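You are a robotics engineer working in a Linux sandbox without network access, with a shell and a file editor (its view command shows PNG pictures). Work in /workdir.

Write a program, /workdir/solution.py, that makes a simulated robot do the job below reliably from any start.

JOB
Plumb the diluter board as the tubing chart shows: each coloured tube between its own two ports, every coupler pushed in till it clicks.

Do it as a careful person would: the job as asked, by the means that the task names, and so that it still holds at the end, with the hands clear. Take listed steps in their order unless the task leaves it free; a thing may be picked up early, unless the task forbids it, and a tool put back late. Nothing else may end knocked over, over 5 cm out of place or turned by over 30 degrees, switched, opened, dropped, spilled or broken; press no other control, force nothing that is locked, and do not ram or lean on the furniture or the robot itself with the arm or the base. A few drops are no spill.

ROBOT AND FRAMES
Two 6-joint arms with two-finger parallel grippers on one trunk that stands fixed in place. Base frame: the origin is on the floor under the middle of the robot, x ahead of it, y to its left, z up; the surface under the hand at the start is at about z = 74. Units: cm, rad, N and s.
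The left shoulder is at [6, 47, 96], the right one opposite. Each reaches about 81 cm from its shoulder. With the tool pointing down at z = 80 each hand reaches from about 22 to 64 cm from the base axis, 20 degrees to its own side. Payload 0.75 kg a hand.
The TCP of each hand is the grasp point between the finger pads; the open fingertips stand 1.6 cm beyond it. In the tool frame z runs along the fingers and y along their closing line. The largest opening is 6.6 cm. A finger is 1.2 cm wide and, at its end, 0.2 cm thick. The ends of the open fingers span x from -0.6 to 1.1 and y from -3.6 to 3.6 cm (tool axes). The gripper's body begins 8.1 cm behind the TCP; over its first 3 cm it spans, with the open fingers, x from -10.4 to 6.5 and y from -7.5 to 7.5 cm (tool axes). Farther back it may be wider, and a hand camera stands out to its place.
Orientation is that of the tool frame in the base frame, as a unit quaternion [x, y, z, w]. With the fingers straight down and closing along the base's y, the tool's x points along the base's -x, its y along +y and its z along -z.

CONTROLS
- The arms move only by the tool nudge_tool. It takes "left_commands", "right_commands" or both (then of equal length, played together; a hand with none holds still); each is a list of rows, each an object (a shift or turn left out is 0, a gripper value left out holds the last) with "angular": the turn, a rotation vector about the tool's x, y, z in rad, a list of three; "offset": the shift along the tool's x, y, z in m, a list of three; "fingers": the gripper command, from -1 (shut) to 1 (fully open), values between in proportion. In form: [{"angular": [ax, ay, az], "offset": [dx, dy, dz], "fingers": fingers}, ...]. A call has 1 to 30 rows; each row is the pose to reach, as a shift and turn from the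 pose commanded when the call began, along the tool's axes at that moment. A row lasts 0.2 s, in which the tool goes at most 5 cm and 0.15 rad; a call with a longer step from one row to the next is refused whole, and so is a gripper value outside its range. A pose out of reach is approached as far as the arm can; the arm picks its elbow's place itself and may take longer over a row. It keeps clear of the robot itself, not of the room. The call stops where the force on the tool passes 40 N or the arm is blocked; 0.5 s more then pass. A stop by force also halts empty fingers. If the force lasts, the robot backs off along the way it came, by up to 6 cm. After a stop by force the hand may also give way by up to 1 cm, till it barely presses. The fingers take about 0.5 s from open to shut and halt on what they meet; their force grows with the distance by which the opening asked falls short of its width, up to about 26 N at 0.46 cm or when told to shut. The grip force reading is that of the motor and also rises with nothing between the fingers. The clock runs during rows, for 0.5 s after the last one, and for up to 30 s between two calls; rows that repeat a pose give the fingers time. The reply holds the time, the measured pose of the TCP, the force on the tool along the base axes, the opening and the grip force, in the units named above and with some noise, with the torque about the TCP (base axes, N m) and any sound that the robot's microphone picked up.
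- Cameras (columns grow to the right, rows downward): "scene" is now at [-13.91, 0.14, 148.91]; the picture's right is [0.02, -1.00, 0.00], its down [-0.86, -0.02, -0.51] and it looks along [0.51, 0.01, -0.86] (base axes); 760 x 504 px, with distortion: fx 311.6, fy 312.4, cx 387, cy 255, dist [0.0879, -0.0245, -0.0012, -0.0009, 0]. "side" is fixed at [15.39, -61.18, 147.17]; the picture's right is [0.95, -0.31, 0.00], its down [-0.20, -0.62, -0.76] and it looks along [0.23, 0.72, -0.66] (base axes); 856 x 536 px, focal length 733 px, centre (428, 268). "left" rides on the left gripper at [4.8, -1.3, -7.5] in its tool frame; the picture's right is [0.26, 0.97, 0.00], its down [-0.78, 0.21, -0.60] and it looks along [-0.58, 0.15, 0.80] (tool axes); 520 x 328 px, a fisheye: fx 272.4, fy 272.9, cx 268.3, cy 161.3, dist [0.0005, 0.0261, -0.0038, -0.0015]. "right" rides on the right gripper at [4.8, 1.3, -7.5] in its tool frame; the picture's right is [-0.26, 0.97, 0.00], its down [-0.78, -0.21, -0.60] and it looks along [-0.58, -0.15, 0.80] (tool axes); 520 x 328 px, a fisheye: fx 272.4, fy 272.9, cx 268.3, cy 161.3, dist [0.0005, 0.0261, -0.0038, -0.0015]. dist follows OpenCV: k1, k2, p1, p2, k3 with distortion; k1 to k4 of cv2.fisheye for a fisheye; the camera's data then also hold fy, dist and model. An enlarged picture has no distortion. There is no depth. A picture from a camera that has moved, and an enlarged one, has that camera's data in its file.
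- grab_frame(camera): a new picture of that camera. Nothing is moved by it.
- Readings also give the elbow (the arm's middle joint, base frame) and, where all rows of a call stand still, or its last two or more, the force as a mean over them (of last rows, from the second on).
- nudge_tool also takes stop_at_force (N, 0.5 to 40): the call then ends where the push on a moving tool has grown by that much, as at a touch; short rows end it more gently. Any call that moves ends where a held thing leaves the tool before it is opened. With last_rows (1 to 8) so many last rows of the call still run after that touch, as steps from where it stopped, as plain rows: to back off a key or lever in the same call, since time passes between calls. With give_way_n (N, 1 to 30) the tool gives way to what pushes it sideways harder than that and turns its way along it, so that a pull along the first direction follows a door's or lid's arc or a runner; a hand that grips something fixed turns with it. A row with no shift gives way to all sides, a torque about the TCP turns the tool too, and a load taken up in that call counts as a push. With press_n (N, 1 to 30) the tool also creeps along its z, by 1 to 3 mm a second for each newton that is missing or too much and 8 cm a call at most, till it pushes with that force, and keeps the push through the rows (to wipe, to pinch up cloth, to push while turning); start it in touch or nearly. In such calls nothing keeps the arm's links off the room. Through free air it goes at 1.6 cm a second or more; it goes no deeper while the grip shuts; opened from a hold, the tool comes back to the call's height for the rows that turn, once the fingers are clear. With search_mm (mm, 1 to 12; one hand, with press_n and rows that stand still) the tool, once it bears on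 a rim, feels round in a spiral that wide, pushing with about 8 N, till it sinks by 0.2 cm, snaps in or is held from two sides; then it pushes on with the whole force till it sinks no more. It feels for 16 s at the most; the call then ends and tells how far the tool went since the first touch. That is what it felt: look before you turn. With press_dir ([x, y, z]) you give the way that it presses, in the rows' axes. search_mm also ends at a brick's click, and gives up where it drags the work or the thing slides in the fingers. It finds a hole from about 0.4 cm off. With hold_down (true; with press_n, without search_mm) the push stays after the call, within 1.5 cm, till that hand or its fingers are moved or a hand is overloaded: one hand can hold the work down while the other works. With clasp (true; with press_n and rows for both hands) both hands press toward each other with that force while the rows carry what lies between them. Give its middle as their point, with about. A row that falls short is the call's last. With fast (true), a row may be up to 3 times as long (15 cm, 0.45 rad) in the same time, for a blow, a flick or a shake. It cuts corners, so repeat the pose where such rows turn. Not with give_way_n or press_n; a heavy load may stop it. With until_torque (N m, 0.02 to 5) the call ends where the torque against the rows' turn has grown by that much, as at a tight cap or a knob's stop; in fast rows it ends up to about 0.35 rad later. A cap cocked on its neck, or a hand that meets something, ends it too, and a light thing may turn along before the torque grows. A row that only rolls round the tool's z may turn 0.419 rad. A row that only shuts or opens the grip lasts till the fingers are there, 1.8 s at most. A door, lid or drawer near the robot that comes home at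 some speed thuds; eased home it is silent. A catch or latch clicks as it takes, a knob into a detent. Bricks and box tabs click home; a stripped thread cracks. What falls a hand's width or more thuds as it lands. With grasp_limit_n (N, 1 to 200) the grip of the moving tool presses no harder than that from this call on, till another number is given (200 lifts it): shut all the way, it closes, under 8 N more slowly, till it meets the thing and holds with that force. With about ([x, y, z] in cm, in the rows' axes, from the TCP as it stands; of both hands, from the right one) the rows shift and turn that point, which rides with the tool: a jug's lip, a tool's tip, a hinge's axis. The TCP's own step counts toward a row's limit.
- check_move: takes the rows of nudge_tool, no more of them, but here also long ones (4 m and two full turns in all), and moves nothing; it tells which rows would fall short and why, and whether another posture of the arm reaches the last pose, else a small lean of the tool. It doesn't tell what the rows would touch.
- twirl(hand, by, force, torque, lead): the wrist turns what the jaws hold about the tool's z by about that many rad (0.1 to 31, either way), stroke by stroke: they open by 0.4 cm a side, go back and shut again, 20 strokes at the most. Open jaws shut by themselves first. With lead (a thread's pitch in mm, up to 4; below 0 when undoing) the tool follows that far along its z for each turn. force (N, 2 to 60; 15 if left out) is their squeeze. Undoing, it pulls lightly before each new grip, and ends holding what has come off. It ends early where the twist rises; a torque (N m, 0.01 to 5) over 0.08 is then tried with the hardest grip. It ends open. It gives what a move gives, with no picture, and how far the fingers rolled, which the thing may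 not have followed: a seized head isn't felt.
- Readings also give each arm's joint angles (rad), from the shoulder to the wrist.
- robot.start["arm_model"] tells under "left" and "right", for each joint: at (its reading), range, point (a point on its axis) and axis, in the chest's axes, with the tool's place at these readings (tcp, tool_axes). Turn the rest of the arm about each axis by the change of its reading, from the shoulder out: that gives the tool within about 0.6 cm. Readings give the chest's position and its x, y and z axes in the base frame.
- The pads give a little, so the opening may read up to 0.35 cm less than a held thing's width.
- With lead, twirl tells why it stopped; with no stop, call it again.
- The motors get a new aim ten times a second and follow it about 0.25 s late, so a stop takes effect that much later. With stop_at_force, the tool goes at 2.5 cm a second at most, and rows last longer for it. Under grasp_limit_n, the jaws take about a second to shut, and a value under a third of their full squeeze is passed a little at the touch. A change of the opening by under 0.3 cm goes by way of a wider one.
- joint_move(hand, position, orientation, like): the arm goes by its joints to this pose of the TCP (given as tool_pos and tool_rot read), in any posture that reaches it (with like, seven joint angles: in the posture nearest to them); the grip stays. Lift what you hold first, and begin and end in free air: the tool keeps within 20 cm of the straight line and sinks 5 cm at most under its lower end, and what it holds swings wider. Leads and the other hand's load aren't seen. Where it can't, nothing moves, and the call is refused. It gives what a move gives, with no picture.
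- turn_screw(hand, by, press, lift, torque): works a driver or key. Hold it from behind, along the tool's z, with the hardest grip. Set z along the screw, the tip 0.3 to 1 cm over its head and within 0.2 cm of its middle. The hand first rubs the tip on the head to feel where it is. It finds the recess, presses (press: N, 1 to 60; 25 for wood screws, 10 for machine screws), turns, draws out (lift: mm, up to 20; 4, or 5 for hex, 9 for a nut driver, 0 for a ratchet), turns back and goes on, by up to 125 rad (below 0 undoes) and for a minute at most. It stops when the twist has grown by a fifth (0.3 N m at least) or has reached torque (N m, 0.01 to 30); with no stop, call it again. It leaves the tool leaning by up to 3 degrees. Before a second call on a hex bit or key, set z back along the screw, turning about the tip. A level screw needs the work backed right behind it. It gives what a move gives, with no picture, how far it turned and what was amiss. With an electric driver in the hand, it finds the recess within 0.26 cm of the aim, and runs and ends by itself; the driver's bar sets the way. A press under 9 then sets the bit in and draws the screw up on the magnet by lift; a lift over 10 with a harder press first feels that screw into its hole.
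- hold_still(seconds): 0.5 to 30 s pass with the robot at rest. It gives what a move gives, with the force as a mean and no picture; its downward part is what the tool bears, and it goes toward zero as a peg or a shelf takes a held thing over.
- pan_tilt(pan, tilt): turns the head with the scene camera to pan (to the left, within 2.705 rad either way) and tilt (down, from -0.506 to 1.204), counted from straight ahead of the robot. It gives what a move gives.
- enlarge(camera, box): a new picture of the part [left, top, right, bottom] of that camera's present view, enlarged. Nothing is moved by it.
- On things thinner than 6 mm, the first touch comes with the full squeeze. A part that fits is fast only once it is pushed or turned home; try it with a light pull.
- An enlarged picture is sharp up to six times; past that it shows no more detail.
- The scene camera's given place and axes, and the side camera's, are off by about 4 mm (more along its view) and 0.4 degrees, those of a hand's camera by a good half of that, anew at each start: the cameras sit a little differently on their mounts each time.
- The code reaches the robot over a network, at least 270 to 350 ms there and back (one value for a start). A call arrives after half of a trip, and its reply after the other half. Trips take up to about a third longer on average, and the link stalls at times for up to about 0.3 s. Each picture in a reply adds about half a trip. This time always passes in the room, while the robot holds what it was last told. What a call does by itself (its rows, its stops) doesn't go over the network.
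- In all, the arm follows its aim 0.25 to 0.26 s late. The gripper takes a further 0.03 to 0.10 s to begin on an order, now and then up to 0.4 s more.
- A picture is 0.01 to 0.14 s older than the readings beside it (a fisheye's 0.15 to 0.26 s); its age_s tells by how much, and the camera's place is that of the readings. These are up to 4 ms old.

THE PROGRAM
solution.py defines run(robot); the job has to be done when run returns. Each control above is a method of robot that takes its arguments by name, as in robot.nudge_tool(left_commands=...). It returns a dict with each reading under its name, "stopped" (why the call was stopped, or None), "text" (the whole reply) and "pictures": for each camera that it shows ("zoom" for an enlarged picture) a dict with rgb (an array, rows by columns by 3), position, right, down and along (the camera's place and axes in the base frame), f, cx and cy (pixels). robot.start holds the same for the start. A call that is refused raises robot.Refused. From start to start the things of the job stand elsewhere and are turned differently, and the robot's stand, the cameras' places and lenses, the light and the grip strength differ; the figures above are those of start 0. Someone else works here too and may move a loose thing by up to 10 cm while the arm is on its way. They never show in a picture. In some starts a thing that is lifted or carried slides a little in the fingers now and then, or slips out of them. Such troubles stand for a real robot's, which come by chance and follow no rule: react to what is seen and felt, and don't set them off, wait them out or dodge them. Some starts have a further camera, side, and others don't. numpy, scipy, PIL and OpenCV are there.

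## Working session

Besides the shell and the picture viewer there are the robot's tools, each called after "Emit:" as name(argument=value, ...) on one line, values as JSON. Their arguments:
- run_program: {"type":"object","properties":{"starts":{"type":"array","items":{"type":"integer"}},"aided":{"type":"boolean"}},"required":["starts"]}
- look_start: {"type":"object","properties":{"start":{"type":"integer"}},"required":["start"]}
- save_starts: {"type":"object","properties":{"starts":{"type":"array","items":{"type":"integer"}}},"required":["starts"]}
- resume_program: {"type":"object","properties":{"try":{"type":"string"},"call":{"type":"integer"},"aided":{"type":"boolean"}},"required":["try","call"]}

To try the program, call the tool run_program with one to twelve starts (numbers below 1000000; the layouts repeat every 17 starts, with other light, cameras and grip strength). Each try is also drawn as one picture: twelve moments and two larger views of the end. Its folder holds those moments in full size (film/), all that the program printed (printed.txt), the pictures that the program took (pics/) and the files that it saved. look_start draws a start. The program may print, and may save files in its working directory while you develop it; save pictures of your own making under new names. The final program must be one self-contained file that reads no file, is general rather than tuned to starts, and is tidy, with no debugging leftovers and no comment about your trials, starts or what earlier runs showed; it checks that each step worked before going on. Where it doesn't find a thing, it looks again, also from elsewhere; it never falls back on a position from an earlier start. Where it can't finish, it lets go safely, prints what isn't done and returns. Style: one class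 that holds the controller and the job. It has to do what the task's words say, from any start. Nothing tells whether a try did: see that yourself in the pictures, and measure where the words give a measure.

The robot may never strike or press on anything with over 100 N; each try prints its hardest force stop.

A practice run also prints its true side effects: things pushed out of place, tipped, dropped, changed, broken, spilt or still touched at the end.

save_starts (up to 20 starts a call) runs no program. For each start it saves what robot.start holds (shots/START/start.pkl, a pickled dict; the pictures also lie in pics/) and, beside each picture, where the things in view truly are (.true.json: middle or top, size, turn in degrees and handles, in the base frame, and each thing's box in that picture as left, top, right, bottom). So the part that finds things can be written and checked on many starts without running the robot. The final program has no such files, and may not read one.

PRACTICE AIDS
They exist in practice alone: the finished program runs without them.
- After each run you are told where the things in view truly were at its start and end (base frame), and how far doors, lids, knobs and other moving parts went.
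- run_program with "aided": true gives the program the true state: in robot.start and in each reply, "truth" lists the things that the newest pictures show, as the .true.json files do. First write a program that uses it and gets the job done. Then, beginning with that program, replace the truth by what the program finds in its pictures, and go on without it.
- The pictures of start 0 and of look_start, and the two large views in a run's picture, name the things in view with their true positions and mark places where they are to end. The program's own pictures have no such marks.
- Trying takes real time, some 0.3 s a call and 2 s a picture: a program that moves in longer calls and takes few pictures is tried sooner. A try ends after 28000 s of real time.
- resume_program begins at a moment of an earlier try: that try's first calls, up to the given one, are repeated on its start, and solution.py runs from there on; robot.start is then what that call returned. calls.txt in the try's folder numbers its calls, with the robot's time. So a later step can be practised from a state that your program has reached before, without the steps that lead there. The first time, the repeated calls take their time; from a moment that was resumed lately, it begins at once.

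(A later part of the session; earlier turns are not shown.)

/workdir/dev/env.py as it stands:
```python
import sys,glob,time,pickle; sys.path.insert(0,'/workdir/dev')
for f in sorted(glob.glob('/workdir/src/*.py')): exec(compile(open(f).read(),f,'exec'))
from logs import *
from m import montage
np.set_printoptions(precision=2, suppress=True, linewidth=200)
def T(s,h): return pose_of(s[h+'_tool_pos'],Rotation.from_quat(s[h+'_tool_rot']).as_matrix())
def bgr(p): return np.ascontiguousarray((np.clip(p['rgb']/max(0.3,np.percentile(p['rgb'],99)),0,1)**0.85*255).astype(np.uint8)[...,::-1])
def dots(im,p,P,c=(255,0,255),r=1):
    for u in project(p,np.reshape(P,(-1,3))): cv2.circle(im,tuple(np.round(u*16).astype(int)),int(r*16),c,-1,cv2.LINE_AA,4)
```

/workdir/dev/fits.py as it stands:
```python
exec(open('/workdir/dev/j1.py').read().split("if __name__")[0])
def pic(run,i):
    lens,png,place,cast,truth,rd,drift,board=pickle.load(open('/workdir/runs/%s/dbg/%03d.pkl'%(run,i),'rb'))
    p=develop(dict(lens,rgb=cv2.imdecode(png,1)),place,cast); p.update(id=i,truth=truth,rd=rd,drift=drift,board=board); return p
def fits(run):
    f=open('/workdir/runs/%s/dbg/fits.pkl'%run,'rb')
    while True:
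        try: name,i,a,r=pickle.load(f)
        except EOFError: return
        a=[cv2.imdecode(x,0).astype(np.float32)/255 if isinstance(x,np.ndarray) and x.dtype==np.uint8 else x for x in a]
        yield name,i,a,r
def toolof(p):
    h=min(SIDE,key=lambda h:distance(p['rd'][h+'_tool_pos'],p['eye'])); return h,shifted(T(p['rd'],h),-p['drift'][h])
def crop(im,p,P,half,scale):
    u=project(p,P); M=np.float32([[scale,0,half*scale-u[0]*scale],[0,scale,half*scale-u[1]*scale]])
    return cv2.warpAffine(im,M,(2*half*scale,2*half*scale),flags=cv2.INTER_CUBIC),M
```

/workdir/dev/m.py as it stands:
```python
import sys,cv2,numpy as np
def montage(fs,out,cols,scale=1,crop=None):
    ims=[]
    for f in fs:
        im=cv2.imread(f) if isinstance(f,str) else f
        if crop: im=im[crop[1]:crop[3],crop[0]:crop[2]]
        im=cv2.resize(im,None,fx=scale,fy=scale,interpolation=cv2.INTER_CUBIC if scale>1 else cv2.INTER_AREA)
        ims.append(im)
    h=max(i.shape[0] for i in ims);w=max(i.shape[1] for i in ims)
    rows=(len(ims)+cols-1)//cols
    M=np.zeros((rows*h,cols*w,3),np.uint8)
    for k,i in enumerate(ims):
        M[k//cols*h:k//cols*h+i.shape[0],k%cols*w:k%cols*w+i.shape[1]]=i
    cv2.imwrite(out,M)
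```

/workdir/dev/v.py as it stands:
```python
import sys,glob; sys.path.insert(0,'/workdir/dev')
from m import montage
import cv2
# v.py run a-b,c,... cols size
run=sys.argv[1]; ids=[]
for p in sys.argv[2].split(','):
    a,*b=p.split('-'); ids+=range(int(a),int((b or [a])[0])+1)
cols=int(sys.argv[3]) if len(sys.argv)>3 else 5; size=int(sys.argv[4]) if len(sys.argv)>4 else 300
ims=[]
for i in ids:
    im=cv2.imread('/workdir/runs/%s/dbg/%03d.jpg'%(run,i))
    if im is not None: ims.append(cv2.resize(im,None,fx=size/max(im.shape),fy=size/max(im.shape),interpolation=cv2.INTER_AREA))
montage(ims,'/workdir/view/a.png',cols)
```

```bash
cd /workdir && python dev/s.py 015_start6 490 500; python dev/s.py 015_start12 750 757; python dev/s.py 015_start10 700 800 | cut -c1-170
```

```text
===== 015_start6
495.5 #230 drive l 34 to [28.00 45.00 102.00] err [-0.14 0.02 -0.02] dq (-14, -15, 12, 15, -12, -20) w 4.98 F (4, 0, 1) 
495.5 #230 < advance None 
495.5 #231 seen red pic66 [36.42 -12.03 74.74] [0.02 -1.00 -0.00] true-seen [0.38 -0.07 -0.04]
495.5 #231 seen red pic66 [36.22 12.96 74.74] [0.07 1.00 -0.00] true-seen [0.18 -0.06 -0.04]
495.5 #231 seen yellow pic66 [38.19 3.83 74.74] [-0.02 -1.00 -0.00] true-seen [0.21 -0.13 -0.04]
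495.5 #231 seen yellow pic66 [39.22 28.76 74.74] [0.06 1.00 -0.00] true-seen [0.28 -0.06 -0.04]
495.5 #231 seen black pic66 [52.77 5.84 76.76] [0.56 -0.37 -0.74] true-seen [-6.17 2.66 1.94]
495.5 #231 > advance black NOPLAN
495.5 #231 > approach black NOPLAN
495.5 #231 < approach None 
495.5 #231 < advance None 
495.5 #232 seen red pic67 [36.22 12.95 74.74] [0.07 1.00 -0.00] true-seen [0.18 -0.05 -0.04]
495.5 #232 seen red pic67 [36.46 -12.02 74.74] [0.04 -1.00 -0.00] true-seen [0.34 -0.08 -0.04]
495.5 #232 seen yellow pic67 [38.17 3.82 74.74] [-0.03 -1.00 -0.00] true-seen [0.23 -0.12 -0.04]
495.5 #232 seen yellow pic67 [39.21 28.76 74.74] [0.06 1.00 -0.00] true-seen [0.29 -0.06 -0.04]
495.5 #232 seen black pic67 [52.77 5.84 76.76] [0.56 -0.37 -0.74] true-seen [-6.17 2.66 1.94]
495.5 #232 > advance black NOPLAN
495.5 #232 > approach black NOPLAN
495.5 #232 < approach None 
495.5 #232 < advance None 
495.5 #233 seen red pic68 [36.44 -12.03 74.74] [0.04 -1.00 -0.00] true-seen [0.36 -0.07 -0.04]
495.5 #233 seen red pic68 [36.22 12.96 74.74] [0.07 1.00 -0.00] true-seen [0.18 -0.06 -0.04]
495.5 #233 seen yellow pic68 [38.17 3.83 74.74] [-0.03 -1.00 -0.00] true-seen [0.23 -0.13 -0.04]
495.5 #233 seen yellow pic68 [39.23 28.77 74.74] [0.07 1.00 -0.00] true-seen [0.27 -0.07 -0.04]
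495.5 #233 seen black pic68 [52.82 5.96 76.75] [0.56 -0.37 -0.74] true-seen [-6.22 2.54 1.95]
495.5 #233 > advance black NOPLAN
495.5 #233 > approach black NOPLAN
495.5 #233 < approach None 
495.5 #233 < advance None 
495.5 #234 seen red pic69 [36.46 -12.03 74.74] [0.04 -1.00 -0.00] true-seen [0.34 -0.07 -0.04]
495.5 #234 seen red pic69 [36.22 12.95 74.74] [0.07 1.00 -0.00] true-seen [0.18 -0.05 -0.04]
495.5 #234 seen yellow pic69 [38.19 3.83 74.74] [-0.02 -1.00 -0.00] true-seen [0.21 -0.13 -0.04]
495.5 #234 seen yellow pic69 [39.21 28.76 74.74] [0.06 1.00 -0.00] true-seen [0.29 -0.06 -0.04]
495.5 #234 seen black pic69 [52.85 5.96 76.73] [0.57 -0.37 -0.73] true-seen [-6.25 2.54 1.97]
495.5 #234 > advance black NOPLAN
495.5 #234 > approach black NOPLAN
495.5 #234 < approach None 
495.5 #234 < advance None 
495.5 #235 seen red pic70 [36.22 12.94 74.74] [0.08 1.00 -0.00] true-seen [0.18 -0.04 -0.04]
495.5 #235 seen red pic70 [36.47 -12.03 74.74] [0.04 -1.00 -0.00] true-seen [0.33 -0.07 -0.04]
495.5 #235 seen yellow pic70 [38.19 3.83 74.74] [-0.02 -1.00 -0.00] true-seen [0.21 -0.13 -0.04]
495.5 #235 seen yellow pic70 [39.22 28.79 74.74] [0.06 1.00 -0.00] true-seen [0.28 -0.09 -0.04]
495.5 #235 seen black pic70 [52.84 5.94 76.73] [0.57 -0.38 -0.73] true-seen [-6.24 2.56 1.97]
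495.5 #235 > advance black NOPLAN
495.5 #235 > approach black NOPLAN
495.5 #235 < approach None 
495.5 #235 < advance None 
495.5 #236 seen red pic71 [36.45 -12.03 74.74] [0.03 -1.00 -0.00] true-seen [0.35 -0.07 -0.04]
495.5 #236 seen red pic71 [36.22 12.96 74.74] [0.07 1.00 -0.00] true-seen [0.18 -0.06 -0.04]
495.5 #236 seen yellow pic71 [38.19 3.83 74.74] [-0.02 -1.00 -0.00] true-seen [0.21 -0.13 -0.04]
495.5 #236 seen yellow pic71 [39.23 28.79 74.74] [0.06 1.00 -0.00] true-seen [0.27 -0.09 -0.04]
495.5 #236 seen black pic71 [52.74 5.85 76.78] [0.55 -0.37 -0.75] true-seen [-6.14 2.65 1.92]
495.5 #236 > advance red PLAN 6.6 r a90 -14,-18>-23,-18 h-109
495.5 #236 > approach red PLAN 6.6 r a90 -14,-18>-23,-18 h-109
===== 015_start12
755.4 #326 drive l 28 to [28.00 45.00 102.00] err [-0.10 -0.07 0.15] dq (-19, -10, 2, 26, -1, -26) w 4.99 F (4, -1, 1) 
755.4 #326 < advance None 
755.4 #327 seen green pic99 [46.66 15.21 75.50] [-0.12 0.69 -0.71] true-seen [-0.16 -0.21 0.00]
755.4 #327 seen red pic99 [40.52 1.08 74.74] [-0.20 0.98 -0.00] true-seen [-0.12 -0.38 -0.04]
755.4 #327 seen red pic99 [46.19 -22.87 74.74] [0.25 -0.97 -0.00] true-seen [0.01 -0.73 -0.04]
755.4 #327 seen yellow pic99 [44.74 -3.92 74.74] [-0.03 -1.00 -0.00] true-seen [-0.04 -0.48 -0.04]
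755.4 #327 seen yellow pic99 [46.54 20.86 74.74] [0.05 1.00 -0.00] true-seen [-0.14 -0.36 -0.04]
755.4 #327 seen black pic99 [25.34 10.78 74.74] [0.13 0.99 -0.00] true-seen [-0.14 -0.28 -0.04]
755.4 #327 seen black pic99 [24.53 30.16 75.79] [0.42 -0.30 -0.85] true-seen [0.67 -19.66 -1.09]
755.4 #327 > advance black NOPLAN
755.4 #327 > approach black NOPLAN
755.4 #327 < approach None 
755.4 #327 < advance None 
755.4 #328 seen green pic100 [46.66 15.20 75.50] [-0.10 0.69 -0.71] true-seen [-0.16 -0.20 0.00]
755.4 #328 seen red pic100 [40.51 1.10 74.74] [-0.20 0.98 -0.00] true-seen [-0.11 -0.40 -0.04]
755.4 #328 seen red pic100 [46.20 -22.87 74.74] [0.26 -0.97 -0.00] true-seen [0.00 -0.73 -0.04]
755.4 #328 seen yellow pic100 [44.75 -3.97 74.74] [-0.03 -1.00 -0.00] true-seen [-0.05 -0.43 -0.04]
755.4 #328 seen yellow pic100 [46.50 20.83 74.74] [0.10 0.99 -0.00] true-seen [-0.10 -0.33 -0.04]
755.4 #328 seen black pic100 [25.35 10.79 74.74] [0.14 0.99 -0.00] true-seen [-0.15 -0.29 -0.04]
755.4 #328 seen black pic100 [24.51 30.16 75.81] [0.43 -0.27 -0.86] true-seen [0.69 -19.66 -1.11]
755.4 #328 > advance black NOPLAN
755.4 #328 > approach black NOPLAN
755.4 #328 < approach None 
755.4 #328 < advance None 
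755.4 #329 seen green pic101 [46.66 15.21 75.49] [-0.12 0.69 -0.71] true-seen [-0.16 -0.21 0.01]
755.4 #329 seen red pic101 [40.51 1.09 74.74] [-0.20 0.98 -0.00] true-seen [-0.11 -0.39 -0.04]
755.4 #329 seen red pic101 [46.20 -22.87 74.74] [0.25 -0.97 -0.00] true-seen [-0.00 -0.73 -0.04]
755.4 #329 seen yellow pic101 [44.74 -3.92 74.74] [-0.03 -1.00 -0.00] true-seen [-0.04 -0.48 -0.04]
755.4 #329 seen yellow pic101 [46.51 20.76 74.74] [0.08 1.00 -0.00] true-seen [-0.11 -0.26 -0.04]
755.4 #329 seen black pic101 [25.33 10.80 74.74] [0.14 0.99 -0.00] true-seen [-0.13 -0.30 -0.04]
755.4 #329 seen black pic101 [24.51 30.16 75.82] [0.43 -0.26 -0.87] true-seen [0.69 -19.66 -1.12]
755.4 #329 > advance black NOPLAN
755.4 #329 > approach black NOPLAN
755.4 #329 < approach None 
755.4 #329 < advance None 
755.4 #330 seen green pic102 [46.65 15.24 75.47] [-0.15 0.70 -0.70] true-seen [-0.15 -0.24 0.03]
755.4 #330 seen red pic102 [40.52 1.08 74.74] [-0.20 0.98 -0.00] true-seen [-0.12 -0.38 -0.04]
755.4 #330 seen red pic102 [46.20 -22.88 74.74] [0.25 -0.97 -0.00] true-seen [-0.00 -0.72 -0.04]
755.4 #330 seen yellow pic102 [44.75 -3.93 74.74] [-0.02 -1.00 -0.00] true-seen [-0.05 -0.47 -0.04]
755.4 #330 seen yellow pic102 [46.47 20.76 74.74] [-0.04 1.00 -0.00] true-seen [-0.07 -0.26 -0.04]
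755.4 #330 seen black pic102 [25.39 10.78 74.74] [0.13 0.99 -0.00] true-seen [-0.19 -0.28 -0.04]
755.4 #330 seen black pic102 [24.73 30.36 75.41] [0.36 -0.65 -0.67] true-seen [0.47 -19.86 -0.71]
755.4 #330 > advance black NOPLAN
755.4 #330 > approach black NOPLAN
755.4 #330 < approach None 
755.4 #330 < advance None 
755.4 #331 seen green pic103 [46.66 15.25 75.45] [-0.15 0.71 -0.69] true-seen [-0.16 -0.25 0.05]
755.4 #331 seen red pic103 [40.48 1.09 74.74] [-0.21 0.98 -0.00] true-seen [-0.08 -0.39 -0.04]
755.4 #331 seen red pic103 [46.20 -22.87 74.74] [0.26 -0.97 -0.00] true-seen [-0.00 -0.73 -0.04]
755.4 #331 seen yellow pic103 [44.78 -3.93 74.74] [0.00 -1.00 -0.00] true-seen [-0.08 -0.47 -0.04]
755.4 #331 seen yellow pic103 [46.49 20.84 74.74] [0.00 1.00 -0.00] true-seen [-0.09 -0.34 -0.04]
755.4 #331 seen black pic103 [25.34 10.81 74.74] [0.14 0.99 -0.00] true-seen [-0.14 -0.31 -0.04]
755.4 #331 seen black pic103 [24.49 30.17 75.78] [0.43 -0.31 -0.85] true-seen [0.71 -19.67 -1.08]
755.4 #331 > advance black NOPLAN
755.4 #331 > approach black NOPLAN
755.4 #331 < approach None 
755.4 #331 < advance None 
755.4 #332 seen green pic104 [46.63 15.24 75.47] [-0.13 0.70 -0.70] true-seen [-0.13 -0.24 0.03]
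755.4 #332 seen red pic104 [40.48 1.09 74.74] [-0.21 0.98 -0.00] true-seen [-0.08 -0.39 -0.04]
755.4 #332 seen red pic104 [46.19 -22.86 74.74] [0.26 -0.96 -0.00] true-seen [0.01 -0.74 -0.04]
755.4 #332 seen yellow pic104 [44.74 -3.98 74.74] [-0.02 -1.00 -0.00] true-seen [-0.04 -0.42 -0.04]
755.4 #332 seen yellow pic104 [46.51 20.81 74.74] [0.11 0.99 -0.00] true-seen [-0.11 -0.31 -0.04]
755.4 #332 seen black pic104 [25.33 10.80 74.74] [0.14 0.99 -0.00] true-seen [-0.13 -0.30 -0.04]
755.4 #332 seen black pic104 [24.62 30.28 75.58] [0.37 -0.54 -0.75] true-seen [0.58 -19.78 -0.88]
755.4 #332 > advance black NOPLAN
755.4 #332 > approach black NOPLAN
755.4 #332 < approach None 
755.4 #332 < advance None 
755.4 #333 seen green pic105 [46.65 15.23 75.48] [-0.13 0.70 -0.70] true-seen [-0.15 -0.23 0.02]
755.4 #333 seen red pic105 [40.49 1.10 74.74] [-0.21 0.98 -0.00] true-seen [-0.09 -0.40 -0.04]
755.4 #333 seen red pic105 [46.20 -22.87 74.74] [0.25 -0.97 -0.00] true-seen [0.00 -0.73 -0.04]
755.4 #333 seen yellow pic105 [44.74 -3.93 74.74] [-0.04 -1.00 -0.00] true-seen [-0.04 -0.47 -0.04]
755.4 #333 seen yellow pic105 [46.47 20.77 74.74] [-0.04 1.00 -0.00] true-seen [-0.07 -0.27 -0.04]
755.4 #333 seen black pic105 [25.34 10.81 74.74] [0.14 0.99 -0.00] true-seen [-0.14 -0.31 -0.04]
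755.4 #333 seen black pic105 [24.57 30.23 75.68] [0.41 -0.43 -0.80] true-seen [0.63 -19.73 -0.98]
755.4 #333 > advance black NOPLAN
755.4 #333 > approach black NOPLAN
755.4 #333 < approach None 
755.4 #333 < advance None 
755.4 #334 seen green pic106 [46.66 15.21 75.50] [-0.11 0.69 -0.71] true-seen [-0.16 -0.21 0.00]
755.4 #334 seen red pic106 [40.51 1.09 74.74] [-0.20 0.98 -0.00] true-seen [-0.11 -0.39 -0.04]
755.4 #334 seen red pic106 [46.21 -22.88 74.74] [0.26 -0.97 -0.00] true-seen [-0.01 -0.72 -0.04]
755.4 #334 seen yellow pic106 [44.75 -3.92 74.74] [-0.03 -1.00 -0.00] true-seen [-0.05 -0.48 -0.04]
755.4 #334 seen yellow pic106 [46.45 20.76 74.74] [-0.06 1.00 -0.00] true-seen [-0.05 -0.26 -0.04]
755.4 #334 seen black pic106 [25.33 10.81 74.74] [0.14 0.99 -0.00] true-seen [-0.13 -0.31 -0.04]
755.4 #334 seen black pic106 [24.60 30.28 75.61] [0.38 -0.52 -0.77] true-seen [0.60 -19.78 -0.91]
755.4 #334 > advance red PLAN 10.1 l a90 -15,-0>-23,18 h108
755.4 #334 > approach red PLAN 10.1 l a90 -15,-0>-23,18 h108
===== 015_start10
700.3 #359 push r 2 to [56.98 -17.25 79.55] err [0.01 0.02 -0.02] dq (0, 1, 0, 5, 1, -4) w 1.27 F (-3, -1, 6) 
700.3 #359 < plug True 
700.3 #359 < deliver True 
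700.3 #359 > let_go right
701.6 #360 grip r 2.70 -> 2.78 0.00
703.3 #361 drive r 4 to [55.88 -20.09 83.05] err [0.01 0.16 -0.07] dq (1, 5, -3, 12, 4, -12) w 2.78 F (8, 2, -4) 
703.3 #361 < let_go None 
711.5 #363 drive r 32 to [28.00 -45.00 102.00] err [-0.21 -0.14 0.43] dq (-10, -21, 1, 5, 3, -4) w 4.97 F (4, 0, 1) 
711.5 #363 < advance None 
711.5 #364 seen red pic97 [40.79 5.04 74.74] [0.07 1.00 -0.00] true-seen [-0.09 -0.14 -0.04]
711.5 #364 seen red pic97 [39.80 -19.58 74.74] [-0.01 -1.00 -0.00] true-seen [-0.10 -0.42 -0.04]
711.5 #364 seen yellow pic97 [44.83 15.11 74.74] [0.08 1.00 -0.00] true-seen [-0.13 0.09 -0.04]
711.5 #364 seen yellow pic97 [44.53 -9.56 74.74] [0.03 -1.00 -0.00] true-seen [-0.03 -0.24 -0.04]
711.5 #364 seen black pic97 [44.67 2.75 75.55] [-0.29 0.61 -0.74] true-seen [-0.27 -0.05 -0.15]
711.5 #364 > advance black PLAN 2.7 l a52 -11,2>capillary out h-80
711.5 #364 > approach black PLAN 2.7 l a52 -11,2>capillary out h-80
718.9 #365 drive l 26 to [44.58 2.92 83.20] err [-0.23 -0.27 -0.75] dq (4, 29, -32, 7, 22, -5) w 4.97 F (-7, 7, 1) 
718.9 #366 fit_coupler pic98 black at [43.98 3.36 73.21] d [-0.68 0.60 -2.34] ax [-0.19 0.84 -0.51] deg 19.78 m 0.60 0.22
718.9 #367 fit_coupler pic99 black at [44.12 2.52 75.08] d [-0.55 -0.23 -0.47] ax [-0.46 0.69 -0.56] deg 14.61 m 0.71 0.84
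727.1 #368 drive l 25 to [28.00 45.00 102.00] err [-0.05 0.19 0.09] dq (-21, -16, 9, 15, -13, -27) w 4.97 F (4, -1, 1) 
733.3 #369 drive r 27 to [43.19 0.24 82.43] err [-0.02 -0.10 -0.75] dq (1, 18, -14, -10, 14, -3) w 4.97 F (-4, -7, 1) 
733.3 #370 fit_coupler pic100 black at [43.86 3.06 74.71] d [-0.26 0.54 -0.47] ax [-0.55 0.59 -0.60] deg 7.97 m 0.56 0.82
733.3 #370 < approach (PLAN 10.6 r a52 -12,1>capillary out h10, ([43.86 3.06 74.71], [-0.55 0.59 -0.60])) 
733.3 #370 > pick right black PLAN 10.6 r a52 -12,1>capillary out h10 ([43.86 3.06 74.71], [-0.55 0.59 -0.60])
736.5 #371 drive r 8 to [43.80 1.66 78.30] err [0.11 0.05 0.07] dq (-2, 1, -2, 4, -2, 8) w 2.68 F (-5, -7, 3) 
736.5 #372 fit_coupler pic101 black at [43.67 3.22 74.80] d [-0.19 0.16 0.09] ax [-0.55 0.59 -0.59] deg 0.19 m 0.59 0.88
739.5 #373 drive r 7 to [43.96 2.32 76.28] err [0.16 0.05 -0.00] dq (-3, 6, -11, 5, 7, -6) w 2.68 F (-7, -8, 2) 
741.5 #374 drive r 6 to [43.96 2.32 76.28] err [-0.08 -0.04 -0.01] dq (2, -4, 9, -8, -8, 6) w 2.68 F (-6, -6, 1) 
741.5 #375 fit_coupler pic102 black at [44.02 3.54 75.09] d [0.35 0.32 0.29] ax [-0.57 0.47 -0.68] deg 8.52 m 0.36 0.31
741.5 #376 fit_coupler pic103 black at [44.72 3.87 75.94] d [1.05 0.65 1.13] ax [-0.74 0.63 -0.25] deg 22.86 m 0.39 0.43
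741.5 #376 < pick False 
741.5 #376 > let_go right
744.3 #377 grip r 2.70 -> 2.68 0.10
746.1 #378 drive r 5 to [42.95 0.98 80.93] err [-0.19 0.06 -0.26] dq (2, 7, -7, 4, 11, 2) w 2.68 F (6, 8, -3) 
746.1 #378 < let_go None 
752.0 #379 drive r 25 to [28.00 -45.00 102.00] err [0.06 -0.37 -0.03] dq (-35, -12, 10, 22, -17, -42) w 4.97 F (5, 0, 1) 
752.0 #379 < advance None 
752.0 #380 seen red pic104 [39.82 -19.58 74.74] [-0.00 -1.00 -0.00] true-seen [-0.12 -0.42 -0.04]
752.0 #380 seen red pic104 [40.89 5.10 74.74] [0.12 0.99 -0.00] true-seen [-0.29 -0.10 -0.04]
752.0 #380 seen yellow pic104 [44.86 14.90 74.74] [0.09 1.00 -0.00] true-seen [-0.16 0.10 -0.04]
752.0 #380 seen yellow pic104 [44.56 -9.67 74.74] [0.09 -1.00 -0.00] true-seen [-0.16 -0.33 -0.04]
752.0 #380 seen black pic104 [42.36 5.79 75.39] [-0.32 0.68 -0.66] true-seen [0.04 -0.19 -0.29]
752.0 #380 > advance black PLAN 2.3 l a52 -14,5>capillary out h-80
752.0 #380 > approach black PLAN 2.3 l a52 -14,5>capillary out h-80
759.3 #381 drive l 25 to [42.54 5.39 83.00] err [0.32 0.14 -0.57] dq (-2, 32, -42, -11, 33, -3) w 4.97 F (-7, 7, 1) 
759.3 #382 fit_coupler pic105 black at [42.25 5.45 74.76] d [-0.12 -0.34 -0.63] ax [-0.54 0.77 -0.33] deg 23.25 m 0.41 0.94
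759.3 #383 fit_coupler pic106 black at [42.23 5.46 74.78] d [-0.13 -0.33 -0.61] ax [-0.54 0.77 -0.34] deg 22.71 m 0.42 0.92
759.3 #383 < approach None 
766.7 #384 drive l 25 to [28.00 45.00 102.00] err [-0.28 0.14 -0.29] dq (-21, -20, 25, 19, -21, -18) w 4.97 F (4, 0, 0) 
766.7 #384 < advance None 
766.7 #385 seen red pic107 [39.79 -19.58 74.74] [-0.02 -1.00 -0.00] true-seen [-0.09 -0.42 -0.04]
766.7 #385 seen red pic107 [40.89 5.09 74.74] [0.11 0.99 -0.00] true-seen [-0.29 -0.09 -0.04]
766.7 #385 seen yellow pic107 [44.83 14.90 74.74] [0.08 1.00 -0.00] true-seen [-0.13 0.10 -0.04]
766.7 #385 seen yellow pic107 [44.56 -9.67 74.74] [0.08 -1.00 -0.00] true-seen [-0.16 -0.33 -0.04]
766.7 #385 seen black pic107 [42.51 5.71 75.39] [-0.32 0.68 -0.66] true-seen [-0.11 -0.11 -0.29]
766.7 #385 > advance black PLAN 4.8 l a52 -13,4>capillary out h-80
766.7 #385 > approach black PLAN 4.8 l a52 -13,4>capillary out h-80
774.0 #386 drive l 25 to [42.68 5.32 83.01] err [-0.19 0.25 -0.76] dq (0, 10, 7, -1, -1, -8) w 4.97 F (-6, 6, 1) 
774.0 #387 fit_coupler pic108 black at [42.15 5.46 74.93] d [-0.36 -0.25 -0.46] ax [-0.52 0.75 -0.42] deg 18.60 m 0.42 0.90
774.0 #388 fit_coupler pic109 black at [43.17 6.22 75.42] d [0.66 0.51 0.03] ax [0.26 0.65 -0.72] deg 33.58 m 0.51 0.32
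774.0 #388 < approach None 
781.6 #389 drive l 25 to [28.00 45.00 102.00] err [-0.26 -0.06 0.15] dq (-7, -19, 9, 13, -4, 1) w 4.97 F (5, 0, 1) 
781.6 #389 < advance None 
781.6 #390 seen red pic110 [39.82 -19.59 74.74] [-0.00 -1.00 -0.00] true-seen [-0.12 -0.41 -0.04]
781.6 #390 seen red pic110 [40.87 5.10 74.74] [0.11 0.99 -0.00] true-seen [-0.27 -0.10 -0.04]
781.6 #390 seen yellow pic110 [44.86 14.90 74.74] [0.09 1.00 -0.00] true-seen [-0.16 0.10 -0.04]
781.6 #390 seen yellow pic110 [44.56 -9.66 74.74] [0.09 -1.00 -0.00] true-seen [-0.16 -0.34 -0.04]
781.6 #390 seen black pic110 [42.41 5.79 75.30] [-0.38 0.69 -0.62] true-seen [-0.01 -0.19 -0.20]
781.6 #390 > advance black PLAN 9.3 l a52 -13,5>capillary out h-80
781.6 #390 > approach black PLAN 9.3 l a52 -13,5>capillary out h-80
789.4 #391 drive l 25 to [42.77 5.14 82.88] err [-0.53 0.19 -0.96] dq (5, 11, 12, 1, 1, 0) w 4.97 F (-7, 7, 1) 
789.4 #392 fit_coupler pic111 black at [42.26 5.45 74.72] d [-0.15 -0.34 -0.58] ax [-0.54 0.76 -0.35] deg 18.29 m 0.41 0.92
789.4 #393 fit_coupler pic112 black at [42.18 5.54 74.67] d [-0.23 -0.25 -0.62] ax [-0.54 0.76 -0.36] deg 18.00 m 0.39 0.92
789.4 #393 < approach None 
796.7 #394 drive l 25 to [28.00 45.00 102.00] err [-0.08 0.26 0.02] dq (-26, -13, 9, 17, -10, -28) w 4.97 F (4, -1, 1) 
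796.7 #394 < advance None 
796.7 #395 seen red pic113 [39.78 -19.57 74.74] [-0.02 -1.00 -0.00] true-seen [-0.08 -0.43 -0.04]
796.7 #395 seen red pic113 [40.88 5.10 74.74] [0.11 0.99 -0.00] true-seen [-0.28 -0.10 -0.04]
796.7 #395 seen yellow pic113 [44.86 14.90 74.74] [0.09 1.00 -0.00] true-seen [-0.16 0.10 -0.04]
796.7 #395 seen yellow pic113 [44.56 -9.67 74.74] [0.08 -1.00 -0.00] true-seen [-0.16 -0.33 -0.04]
796.7 #395 seen black pic113 [42.53 5.69 75.35] [-0.35 0.68 -0.64] true-seen [-0.13 -0.09 -0.25]
796.7 #395 > advance black PLAN 10.5 l a52 -13,4>capillary out h-10
796.7 #395 > approach black PLAN 10.5 l a52 -13,4>capillary out h-10
```

```bash
cd /workdir && python dev/v.py 015_start6 66 1 1100 && cp view/a.png view/b.png && python dev/v.py 015_start12 99 1 1100 && cp view/a.png view/c.png && python dev/v.py 015_start10 98-112 5 300
```

```text
(no output)
```

View /workdir/view/b.png

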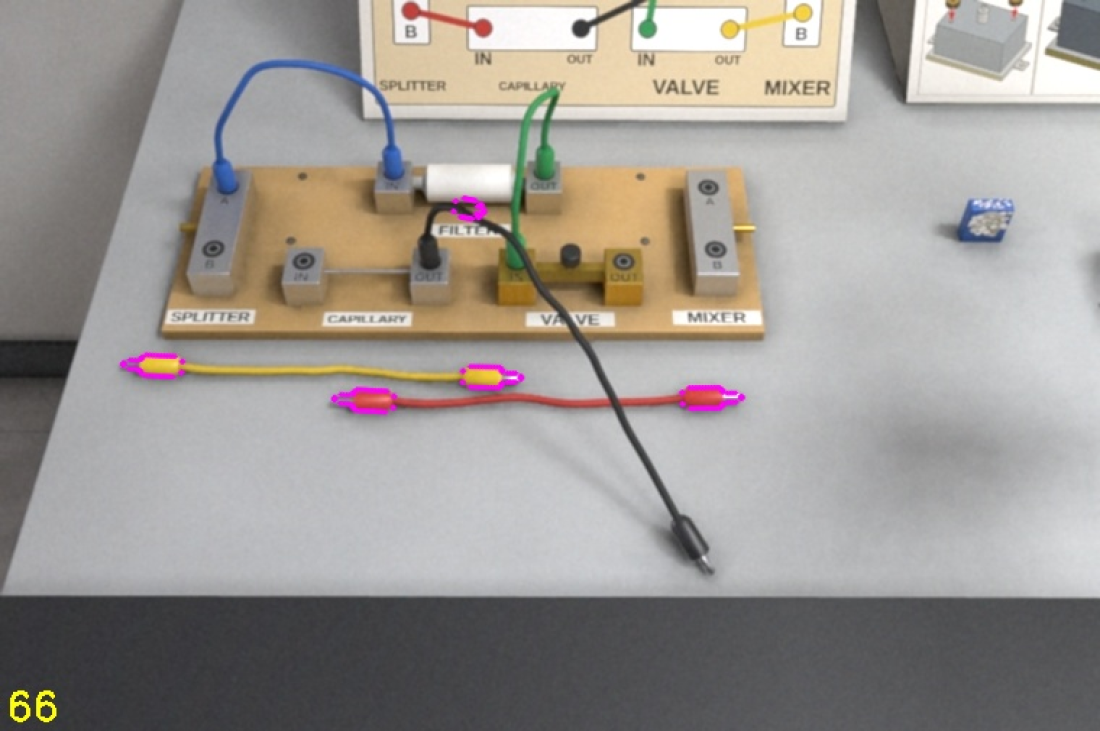

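View /workdir/view/c.png

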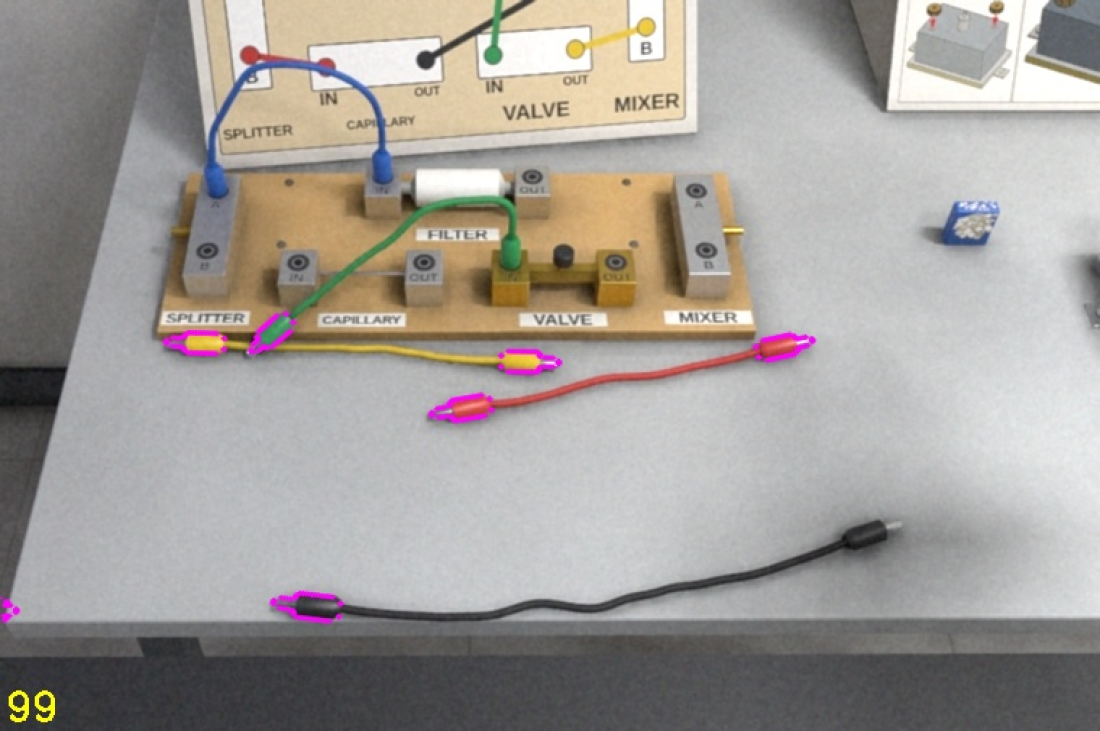

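View /workdir/view/a.png

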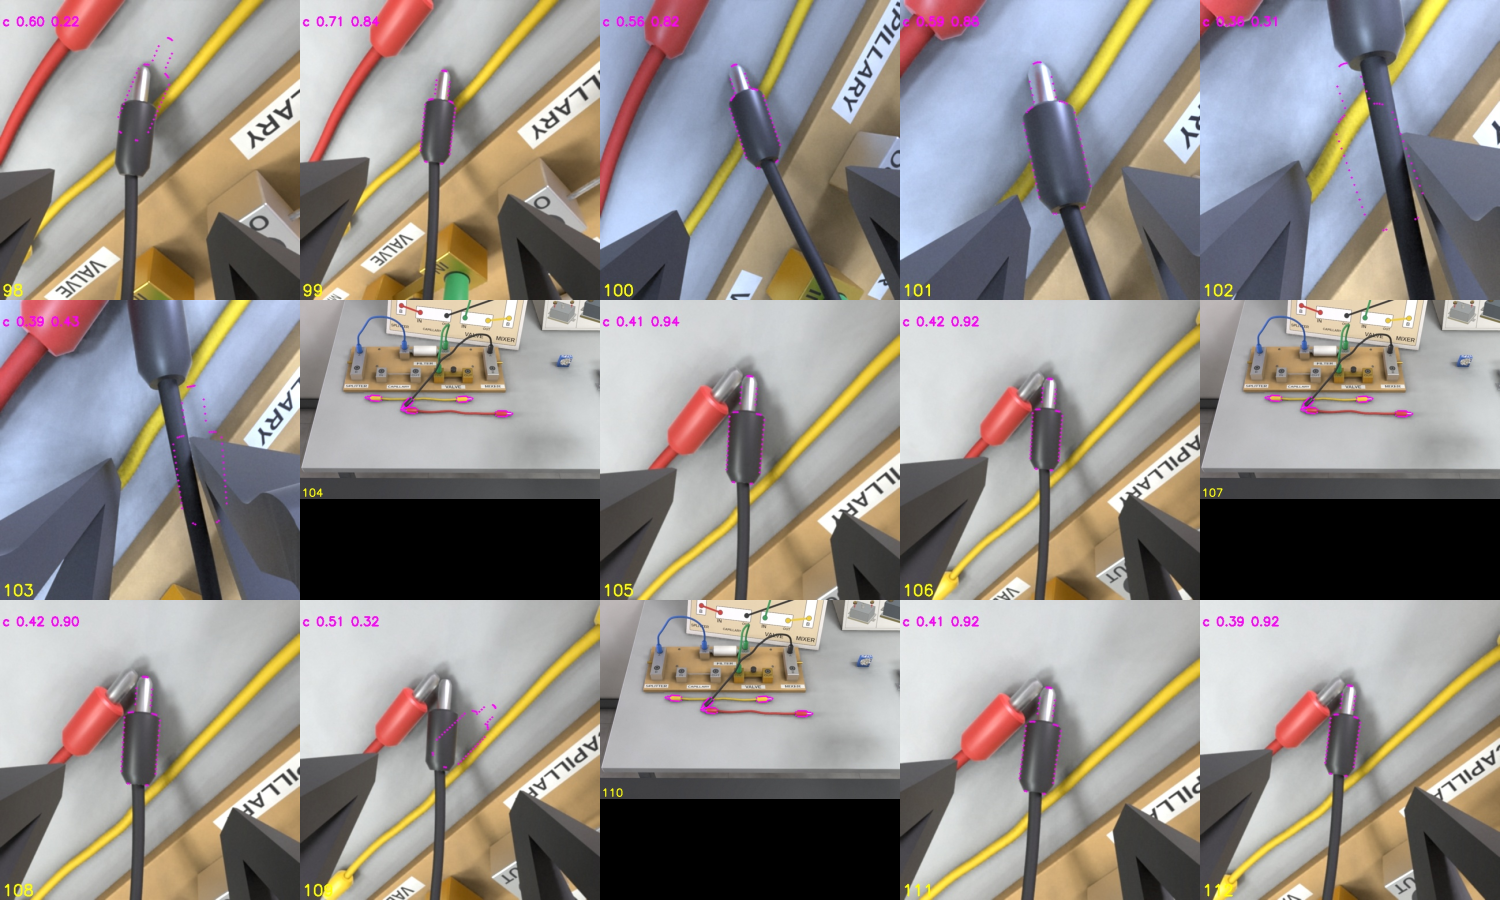

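```bash
cd /workdir && cat dev/j1.py | head -40; cat dev/sv1.py; cat dev/p1.py
```

```text
exec(open('/workdir/dev/env.py').read())
def calls(run):
    f=open('/workdir/runs/%s/calls.pkl'%run,'rb')
    while True:
        try: yield pickle.load(f)
        except EOFError: return
def jac(h,q):
    T0=tool_at(h,q); J=[]
    for d in np.eye(6)*1e-5:
        T1=tool_at(h,q+d); J.append(np.r_[(T1[:3,3]-T0[:3,3])/100,rotvec_of(T1@inverse(T0))]/1e-5)
    return np.array(J).T
def data(run):
    st=pickle.load(open('/workdir/shots/%d/start.pkl'%(int(run.split('start')[1])%17),'rb'))
    cmd={h:T(st,h) for h in SIDE}; q0={h:joints_for(h,cmd[h]) for h in SIDE}; ok={h:True for h in SIDE}
    for n,(c,k,r) in enumerate(calls(run)):
        if c!='nudge_tool': continue
        h='left' if 'left_commands' in k else 'right'; row=k[h+'_commands'][-1]
        cmd[h]=cmd[h]@pose_of(np.array(row.get('offset',[0,0,0]))*100,turn(row.get('angular',[0,0,0])))
        q=joints_for(h,T(r,h))
        if r['stopped']: cmd[h]=T(r,h); ok[h]='force' not in r['stopped'] or True; kind='stop'
        elif 'press_n' in k or 'out of reach' in r['text']: ok[h]=False; kind='press'
        else: kind='move'
        tau=jac(h,q).T@np.r_[r[h+'_contact_force'],r[h+'_wrist_torque']]
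        yield n+1,h,kind,ok[h],q,q-q0[h],joints_for(h,cmd[h])-q,tau,r
        q0[h]=q
if __name__=='__main__':
    for run in ['013_start1','013_start6','013_start10','013_start12']:
      for hh in SIDE:
        D=[d for d in data(run) if d[3] and d[2]=='move' and d[1]==hh]
        L=np.array([d[6] for d in D]); TA=np.array([d[7] for d in D])
        print(run,hh,len(D))
        fit=[np.polyfit(TA[:,j],L[:,j],1) for j in range(6)]
        print(' mrad/Nm',np.array([f[0]*1e3 for f in fit]),'off',np.array([f[1]*1e3 for f in fit]),'res',np.array([np.std(L[:,j]-np.polyval(fit[j],TA[:,j]))*1e3 for j in range(6)]),'std',L.std(0)*1e3)
    for d in list(data('013_start6'))[:50]:
        print(d[0],d[1][0],d[2],d[3],'dq',(d[5]*1e3).round().astype(int),'lag',(d[6]*1e3).round(1),'tau',d[7])
import pickle
np.set_printoptions(precision=2, suppress=True, linewidth=200)
class X:
    def __init__(s,robot):
        s.robot=robot; s.state=dict(robot.start); s.log=[]
    def call(s,name,tag='',**k):
        o=getattr(s.robot,name)(**k); s.state.update(o)
        s.log.append((name,tag,k,dict(s.state,pictures={c:dict(p) for c,p in o.get('pictures',{}).items()}))); return o
    def tool(s,h): return pose_of(s.state[h+'_tool_pos'],Rotation.from_quat(s.state[h+'_tool_rot']).as_matrix())
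    def follow(s,h,path,opening=None,**k):
        origin=s.tool(h)
        while path:
            rows=[]
            for pose in path[:30]:
                step=inverse(origin)@pose; w=rotvec_of(step)
                if np.linalg.norm(w)>2.0: break
                rows.append({'offset':list(step[:3,3]/100),'angular':list(w)})
            if opening is not None: rows[0]['fingers']=opening/3.3-1
            o=s.call('nudge_tool',**{h+'_commands':rows},**k)
            if o['stopped']: print('STOP',o['stopped']); return o
            origin,path=path[len(rows)-1],path[len(rows):]
        e=inverse(origin)@s.tool(h); print(h,'err',s.tool(h)[:3,3]-origin[:3,3],np.degrees(rotvec_of(e)),joints_for(h,s.tool(h)))
        return o
    def go(s,h,T,**k): return s.follow(h,by_joints(h,s.tool(h),T),**k)
    def line(s,h,T,**k): return s.follow(h,straight(s.tool(h),T),**k)
def pickR(s,t):
    s=unit(s); t=np.radians(t)
    return axes(np.sin(t)*s-np.cos(t)*UP, np.cos(t)*s+np.sin(t)*UP)
def insR(az,a):
    h=level(np.radians(az));a=np.radians(a)
    return axes(np.sin(a)*h-np.cos(a)*UP,-np.cos(a)*h-np.sin(a)*UP)
def run(robot):
    x=X(robot)
    park={h:pose_of([30,45*SIDE[h],102],axes(-UP,level(np.pi))) for h in SIDE}
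    for h in SIDE: x.go(h,park[h],opening=3.6)
    x.call('pan_tilt',pan=0,tilt=0.85)
    c=robot.start['pictures']['scene']; f=c['f']
    def box(w,v0,v1): return [c['cx']-w*f,c['cy']+v0*f,c['cx']+w*f,c['cy']+v1*f]
    x.call('enlarge','table',camera='scene',box=box(0.52,-0.25,0.44))
    x.call('enlarge','chart',camera='scene',box=box(0.33,-0.44,0.0))
    T=x.state['truth']
    orange=None
    for h,cols in [('left',['black','yellow']),('right',['black','red'])]:
        for col in cols:
            cs=sorted([np.array(t['centre']) for t in T if t['name']==col+' coupler'],key=lambda p:-p[1]*SIDE[h])
            if len(cs)<2: print('missing',col); continue
            s=unit(cs[0]-cs[1]); R=pickR(s,38)
            P=pose_of(cs[0]-0.6*s-R[:,2]*1.6-R[:,0]*0.55+[0,0,5.0],R)
            if joint_margin(joints_for(h,shifted(P,5*UP)))<0 or joint_margin(joints_for(h,P))<0: print('unreach',h,col); continue
            x.go(h,shifted(P,8*UP)); x.line(h,P)
            x.call('enlarge','look '+col,camera=h,box=[138,0,398,260])
            x.line(h,shifted(P,8*UP))
        P=pose_of([48,12*SIDE[h],85.5],insR(-80*SIDE[h],52))
        x.go(h,shifted(P,12*UP)); x.line(h,P)
        x.call('enlarge','port',camera=h,box=[108,0,428,320])
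        x.line(h,shifted(P,12*UP))
        x.go(h,park[h])
    pickle.dump((robot.start,x.log),open('log.pkl','wb'))
exec(open('/workdir/dev/env.py').read())
import json
CH={'blue': ['splitter A', 'filter in'], 'green': ['filter out', 'valve in'], 'red': ['splitter B', 'capillary in'], 'yellow': ['mixer B', 'valve out'], 'black': ['mixer A', 'capillary out']}
class R: pass
def make(i):
    r=R(); r.start=pickle.load(open(f'/workdir/shots/{i}/start.pkl','rb')); P=Plumber(r); P.chart=CH
    th=json.load(open(f'/workdir/shots/{i}/pics/000_scene.true.json'))['things']
    c=r.start['pictures']['scene']; K=np.array([[c['f'],0,c['cx']],[0,c.get('fy',c['f']),c['cy']],[0,0,1]])
    und=cv2.undistort(c['rgb'],K,np.array(c['dist'],float)); B,m=find_board(develop(dict(c,rgb=und),camera_pose(c)))
    P.board=board_pose([51.2 if B[0,3]<53.7 else 56.2,round((B[1,3]-1)/5)*5+1,0])
    for col in COLOURS:
        cs=[t for t in th if t['name']==col+' coupler']
        if len(cs)<2: print('missing',i,col); continue
        a,b=[np.array(t['centre']) for t in cs]; P.loose[col]=[(a+[0,0,.05],unit(a-b)),(b+[0,0,.05],unit(b-a))]; P.length[col]=distance(a,b)
        P.lying[col]=np.linspace(a,b,80)-[0,0,0.2]
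    return P
def short(n): return ''.join(w[0].upper() for w in n.split())
if __name__=='__main__':
  for i in ([int(a) for a in sys.argv[1:]] or range(17)):
    P=make(i); print('== start',i,P.board[:2,3]); B=lambda p:'%.0f,%.0f'%tuple(carry(inverse(P.board),p)[:2])
    todo=[['blue','green'],['black'],['red','yellow']]
    for grp in todo:
      while grp:
        col=min(grp,key=lambda c:P.plan_plugging(c,P.loose[c])['cost']); grp.remove(col); out=[]; t0=time.time()
        for k in range(5):
            if not P.open_ports(col): break
            o=P.plan(col)
            if o['cost']==np.inf:
                out.append('NONE '+' '.join(B(c[0]) for c in P.loose[col]))
                for n in CH[col]: P.seated[n]=col
                break
            cp=moved(o['start'],o['held']); fin=moved(o['final'],o['held'])
            if o['port']:
                out.append('%.1f %s %s>%s h%.0f'%(o['cost'],o['hand'][0],B(cp[0]),short(o['port']),np.degrees(heading_of(o['final'][:3,2])))); P.seated[o['port']]=col; P.loose[col]=[o['other end']]
            else:
                out.append('SHIFT %.1f %s a%.0f %s>%s'%(o['cost'],o['hand'][0],np.degrees(angle_between(o['held'][1],UP)),B(cp[0]),B(fin[0])))
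                c=fin[0]-0.4*UP
                if P.anchor(col) is None: e=trailed(P.other_end(col,cp,P.loose[col]),[cp[0],c],P.length[col],1); P.loose[col]=[(c,fin[1]),(e,-fin[1])]
                else: P.loose[col]=[(c,fin[1])]
        P.lying[col]=np.zeros((0,3))
        print(' %-6s'%col,' | '.join(out),'%.0fs'%(time.time()-t0),flush=True)
```

```bash
cd /workdir && cat > dev/sv2.py <<'EOF'
# collect overview pictures with truth
exec(open('/workdir/dev/fits.py').read())
import re,os
out=[]
for run in sorted(glob.glob('/workdir/runs/01[1-9]_*')+glob.glob('/workdir/runs/0[2-9]*_*')):
    run=os.path.basename(run)
    if not os.path.exists('/workdir/runs/%s/trace.txt'%run): continue
    ids=sorted({int(m) for m in re.findall(r'seen \w+ pic(\d+)',open('/workdir/runs/%s/trace.txt'%run).read())})
    last=None; n=0
    for i in ids:
        try: p=pic(run,i)
        except Exception as e: continue
        if not p['truth']: continue
        key=np.array([t['centre'] for t in p['truth'] if 'coupler' in t['name']])
        if last is not None and key.shape==last.shape and np.abs(key-last).max()<0.3: continue
        last=key; out.append((run,i)); n+=1
    print(run,len(ids),n,p['rgb'].shape)
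pickle.dump(out,open('/workdir/dev/overviews.pkl','wb')); print(len(out))
print([ (t['name'],t.get('centre')) for t in p['truth']])
EOF
python dev/sv2.py
```

```text
Traceback (most recent call last):
  File "/workdir/dev/sv2.py", line 17, in <module>
    print(run,len(ids),n,p['rgb'].shape)
                         ^
NameError: name 'p' is not defined. Did you mean: 'np'?
```

```bash
cd /workdir && sed -i "s/print(run,len(ids),n,p\['rgb'\].shape)/print(run,len(ids),n)/" dev/sv2.py && python dev/sv2.py
```

```text
011_start0 0 0
011_start1 0 0
011_start2 0 0
011_start4 0 0
012_start0 2 2
012_start1 2 1
013_start1 20 8
013_start10 18 5
013_start12 18 6
013_start6 14 8
014_start6 0 0
015_start1 13 13
015_start10 16 13
015_start12 26 17
015_start6 17 12
85
[('black tube', [41.0, -3.2, 81.6]), ('black coupler', [46.6, 8.5, 78.7]), ('black coupler', [36.2, -19.6, 74.9]), ('blue tube', [55.0, 18.1, 86.4]), ('blue coupler', [54.2, 25.0, 78.7]), ('blue coupler', [55.8, 12.0, 78.7]), ('green tube', [51.4, 0.6, 85.9]), ('green coupler', [46.6, 2.0, 78.7]), ('green coupler', [55.8, 0.0, 78.7]), ('red tube', [47.3, 21.0, 85.5]), ('red coupler', [47.8, 25.0, 78.7]), ('red coupler', [46.6, 18.0, 78.7]), ('yellow tube', [48.2, -13.4, 82.2]), ('yellow coupler', [46.6, -6.0, 78.7]), ('yellow coupler', [49.6, -22.8, 75.7]), ('thumb nut', [41.7, -47.8, 82.8])]
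```

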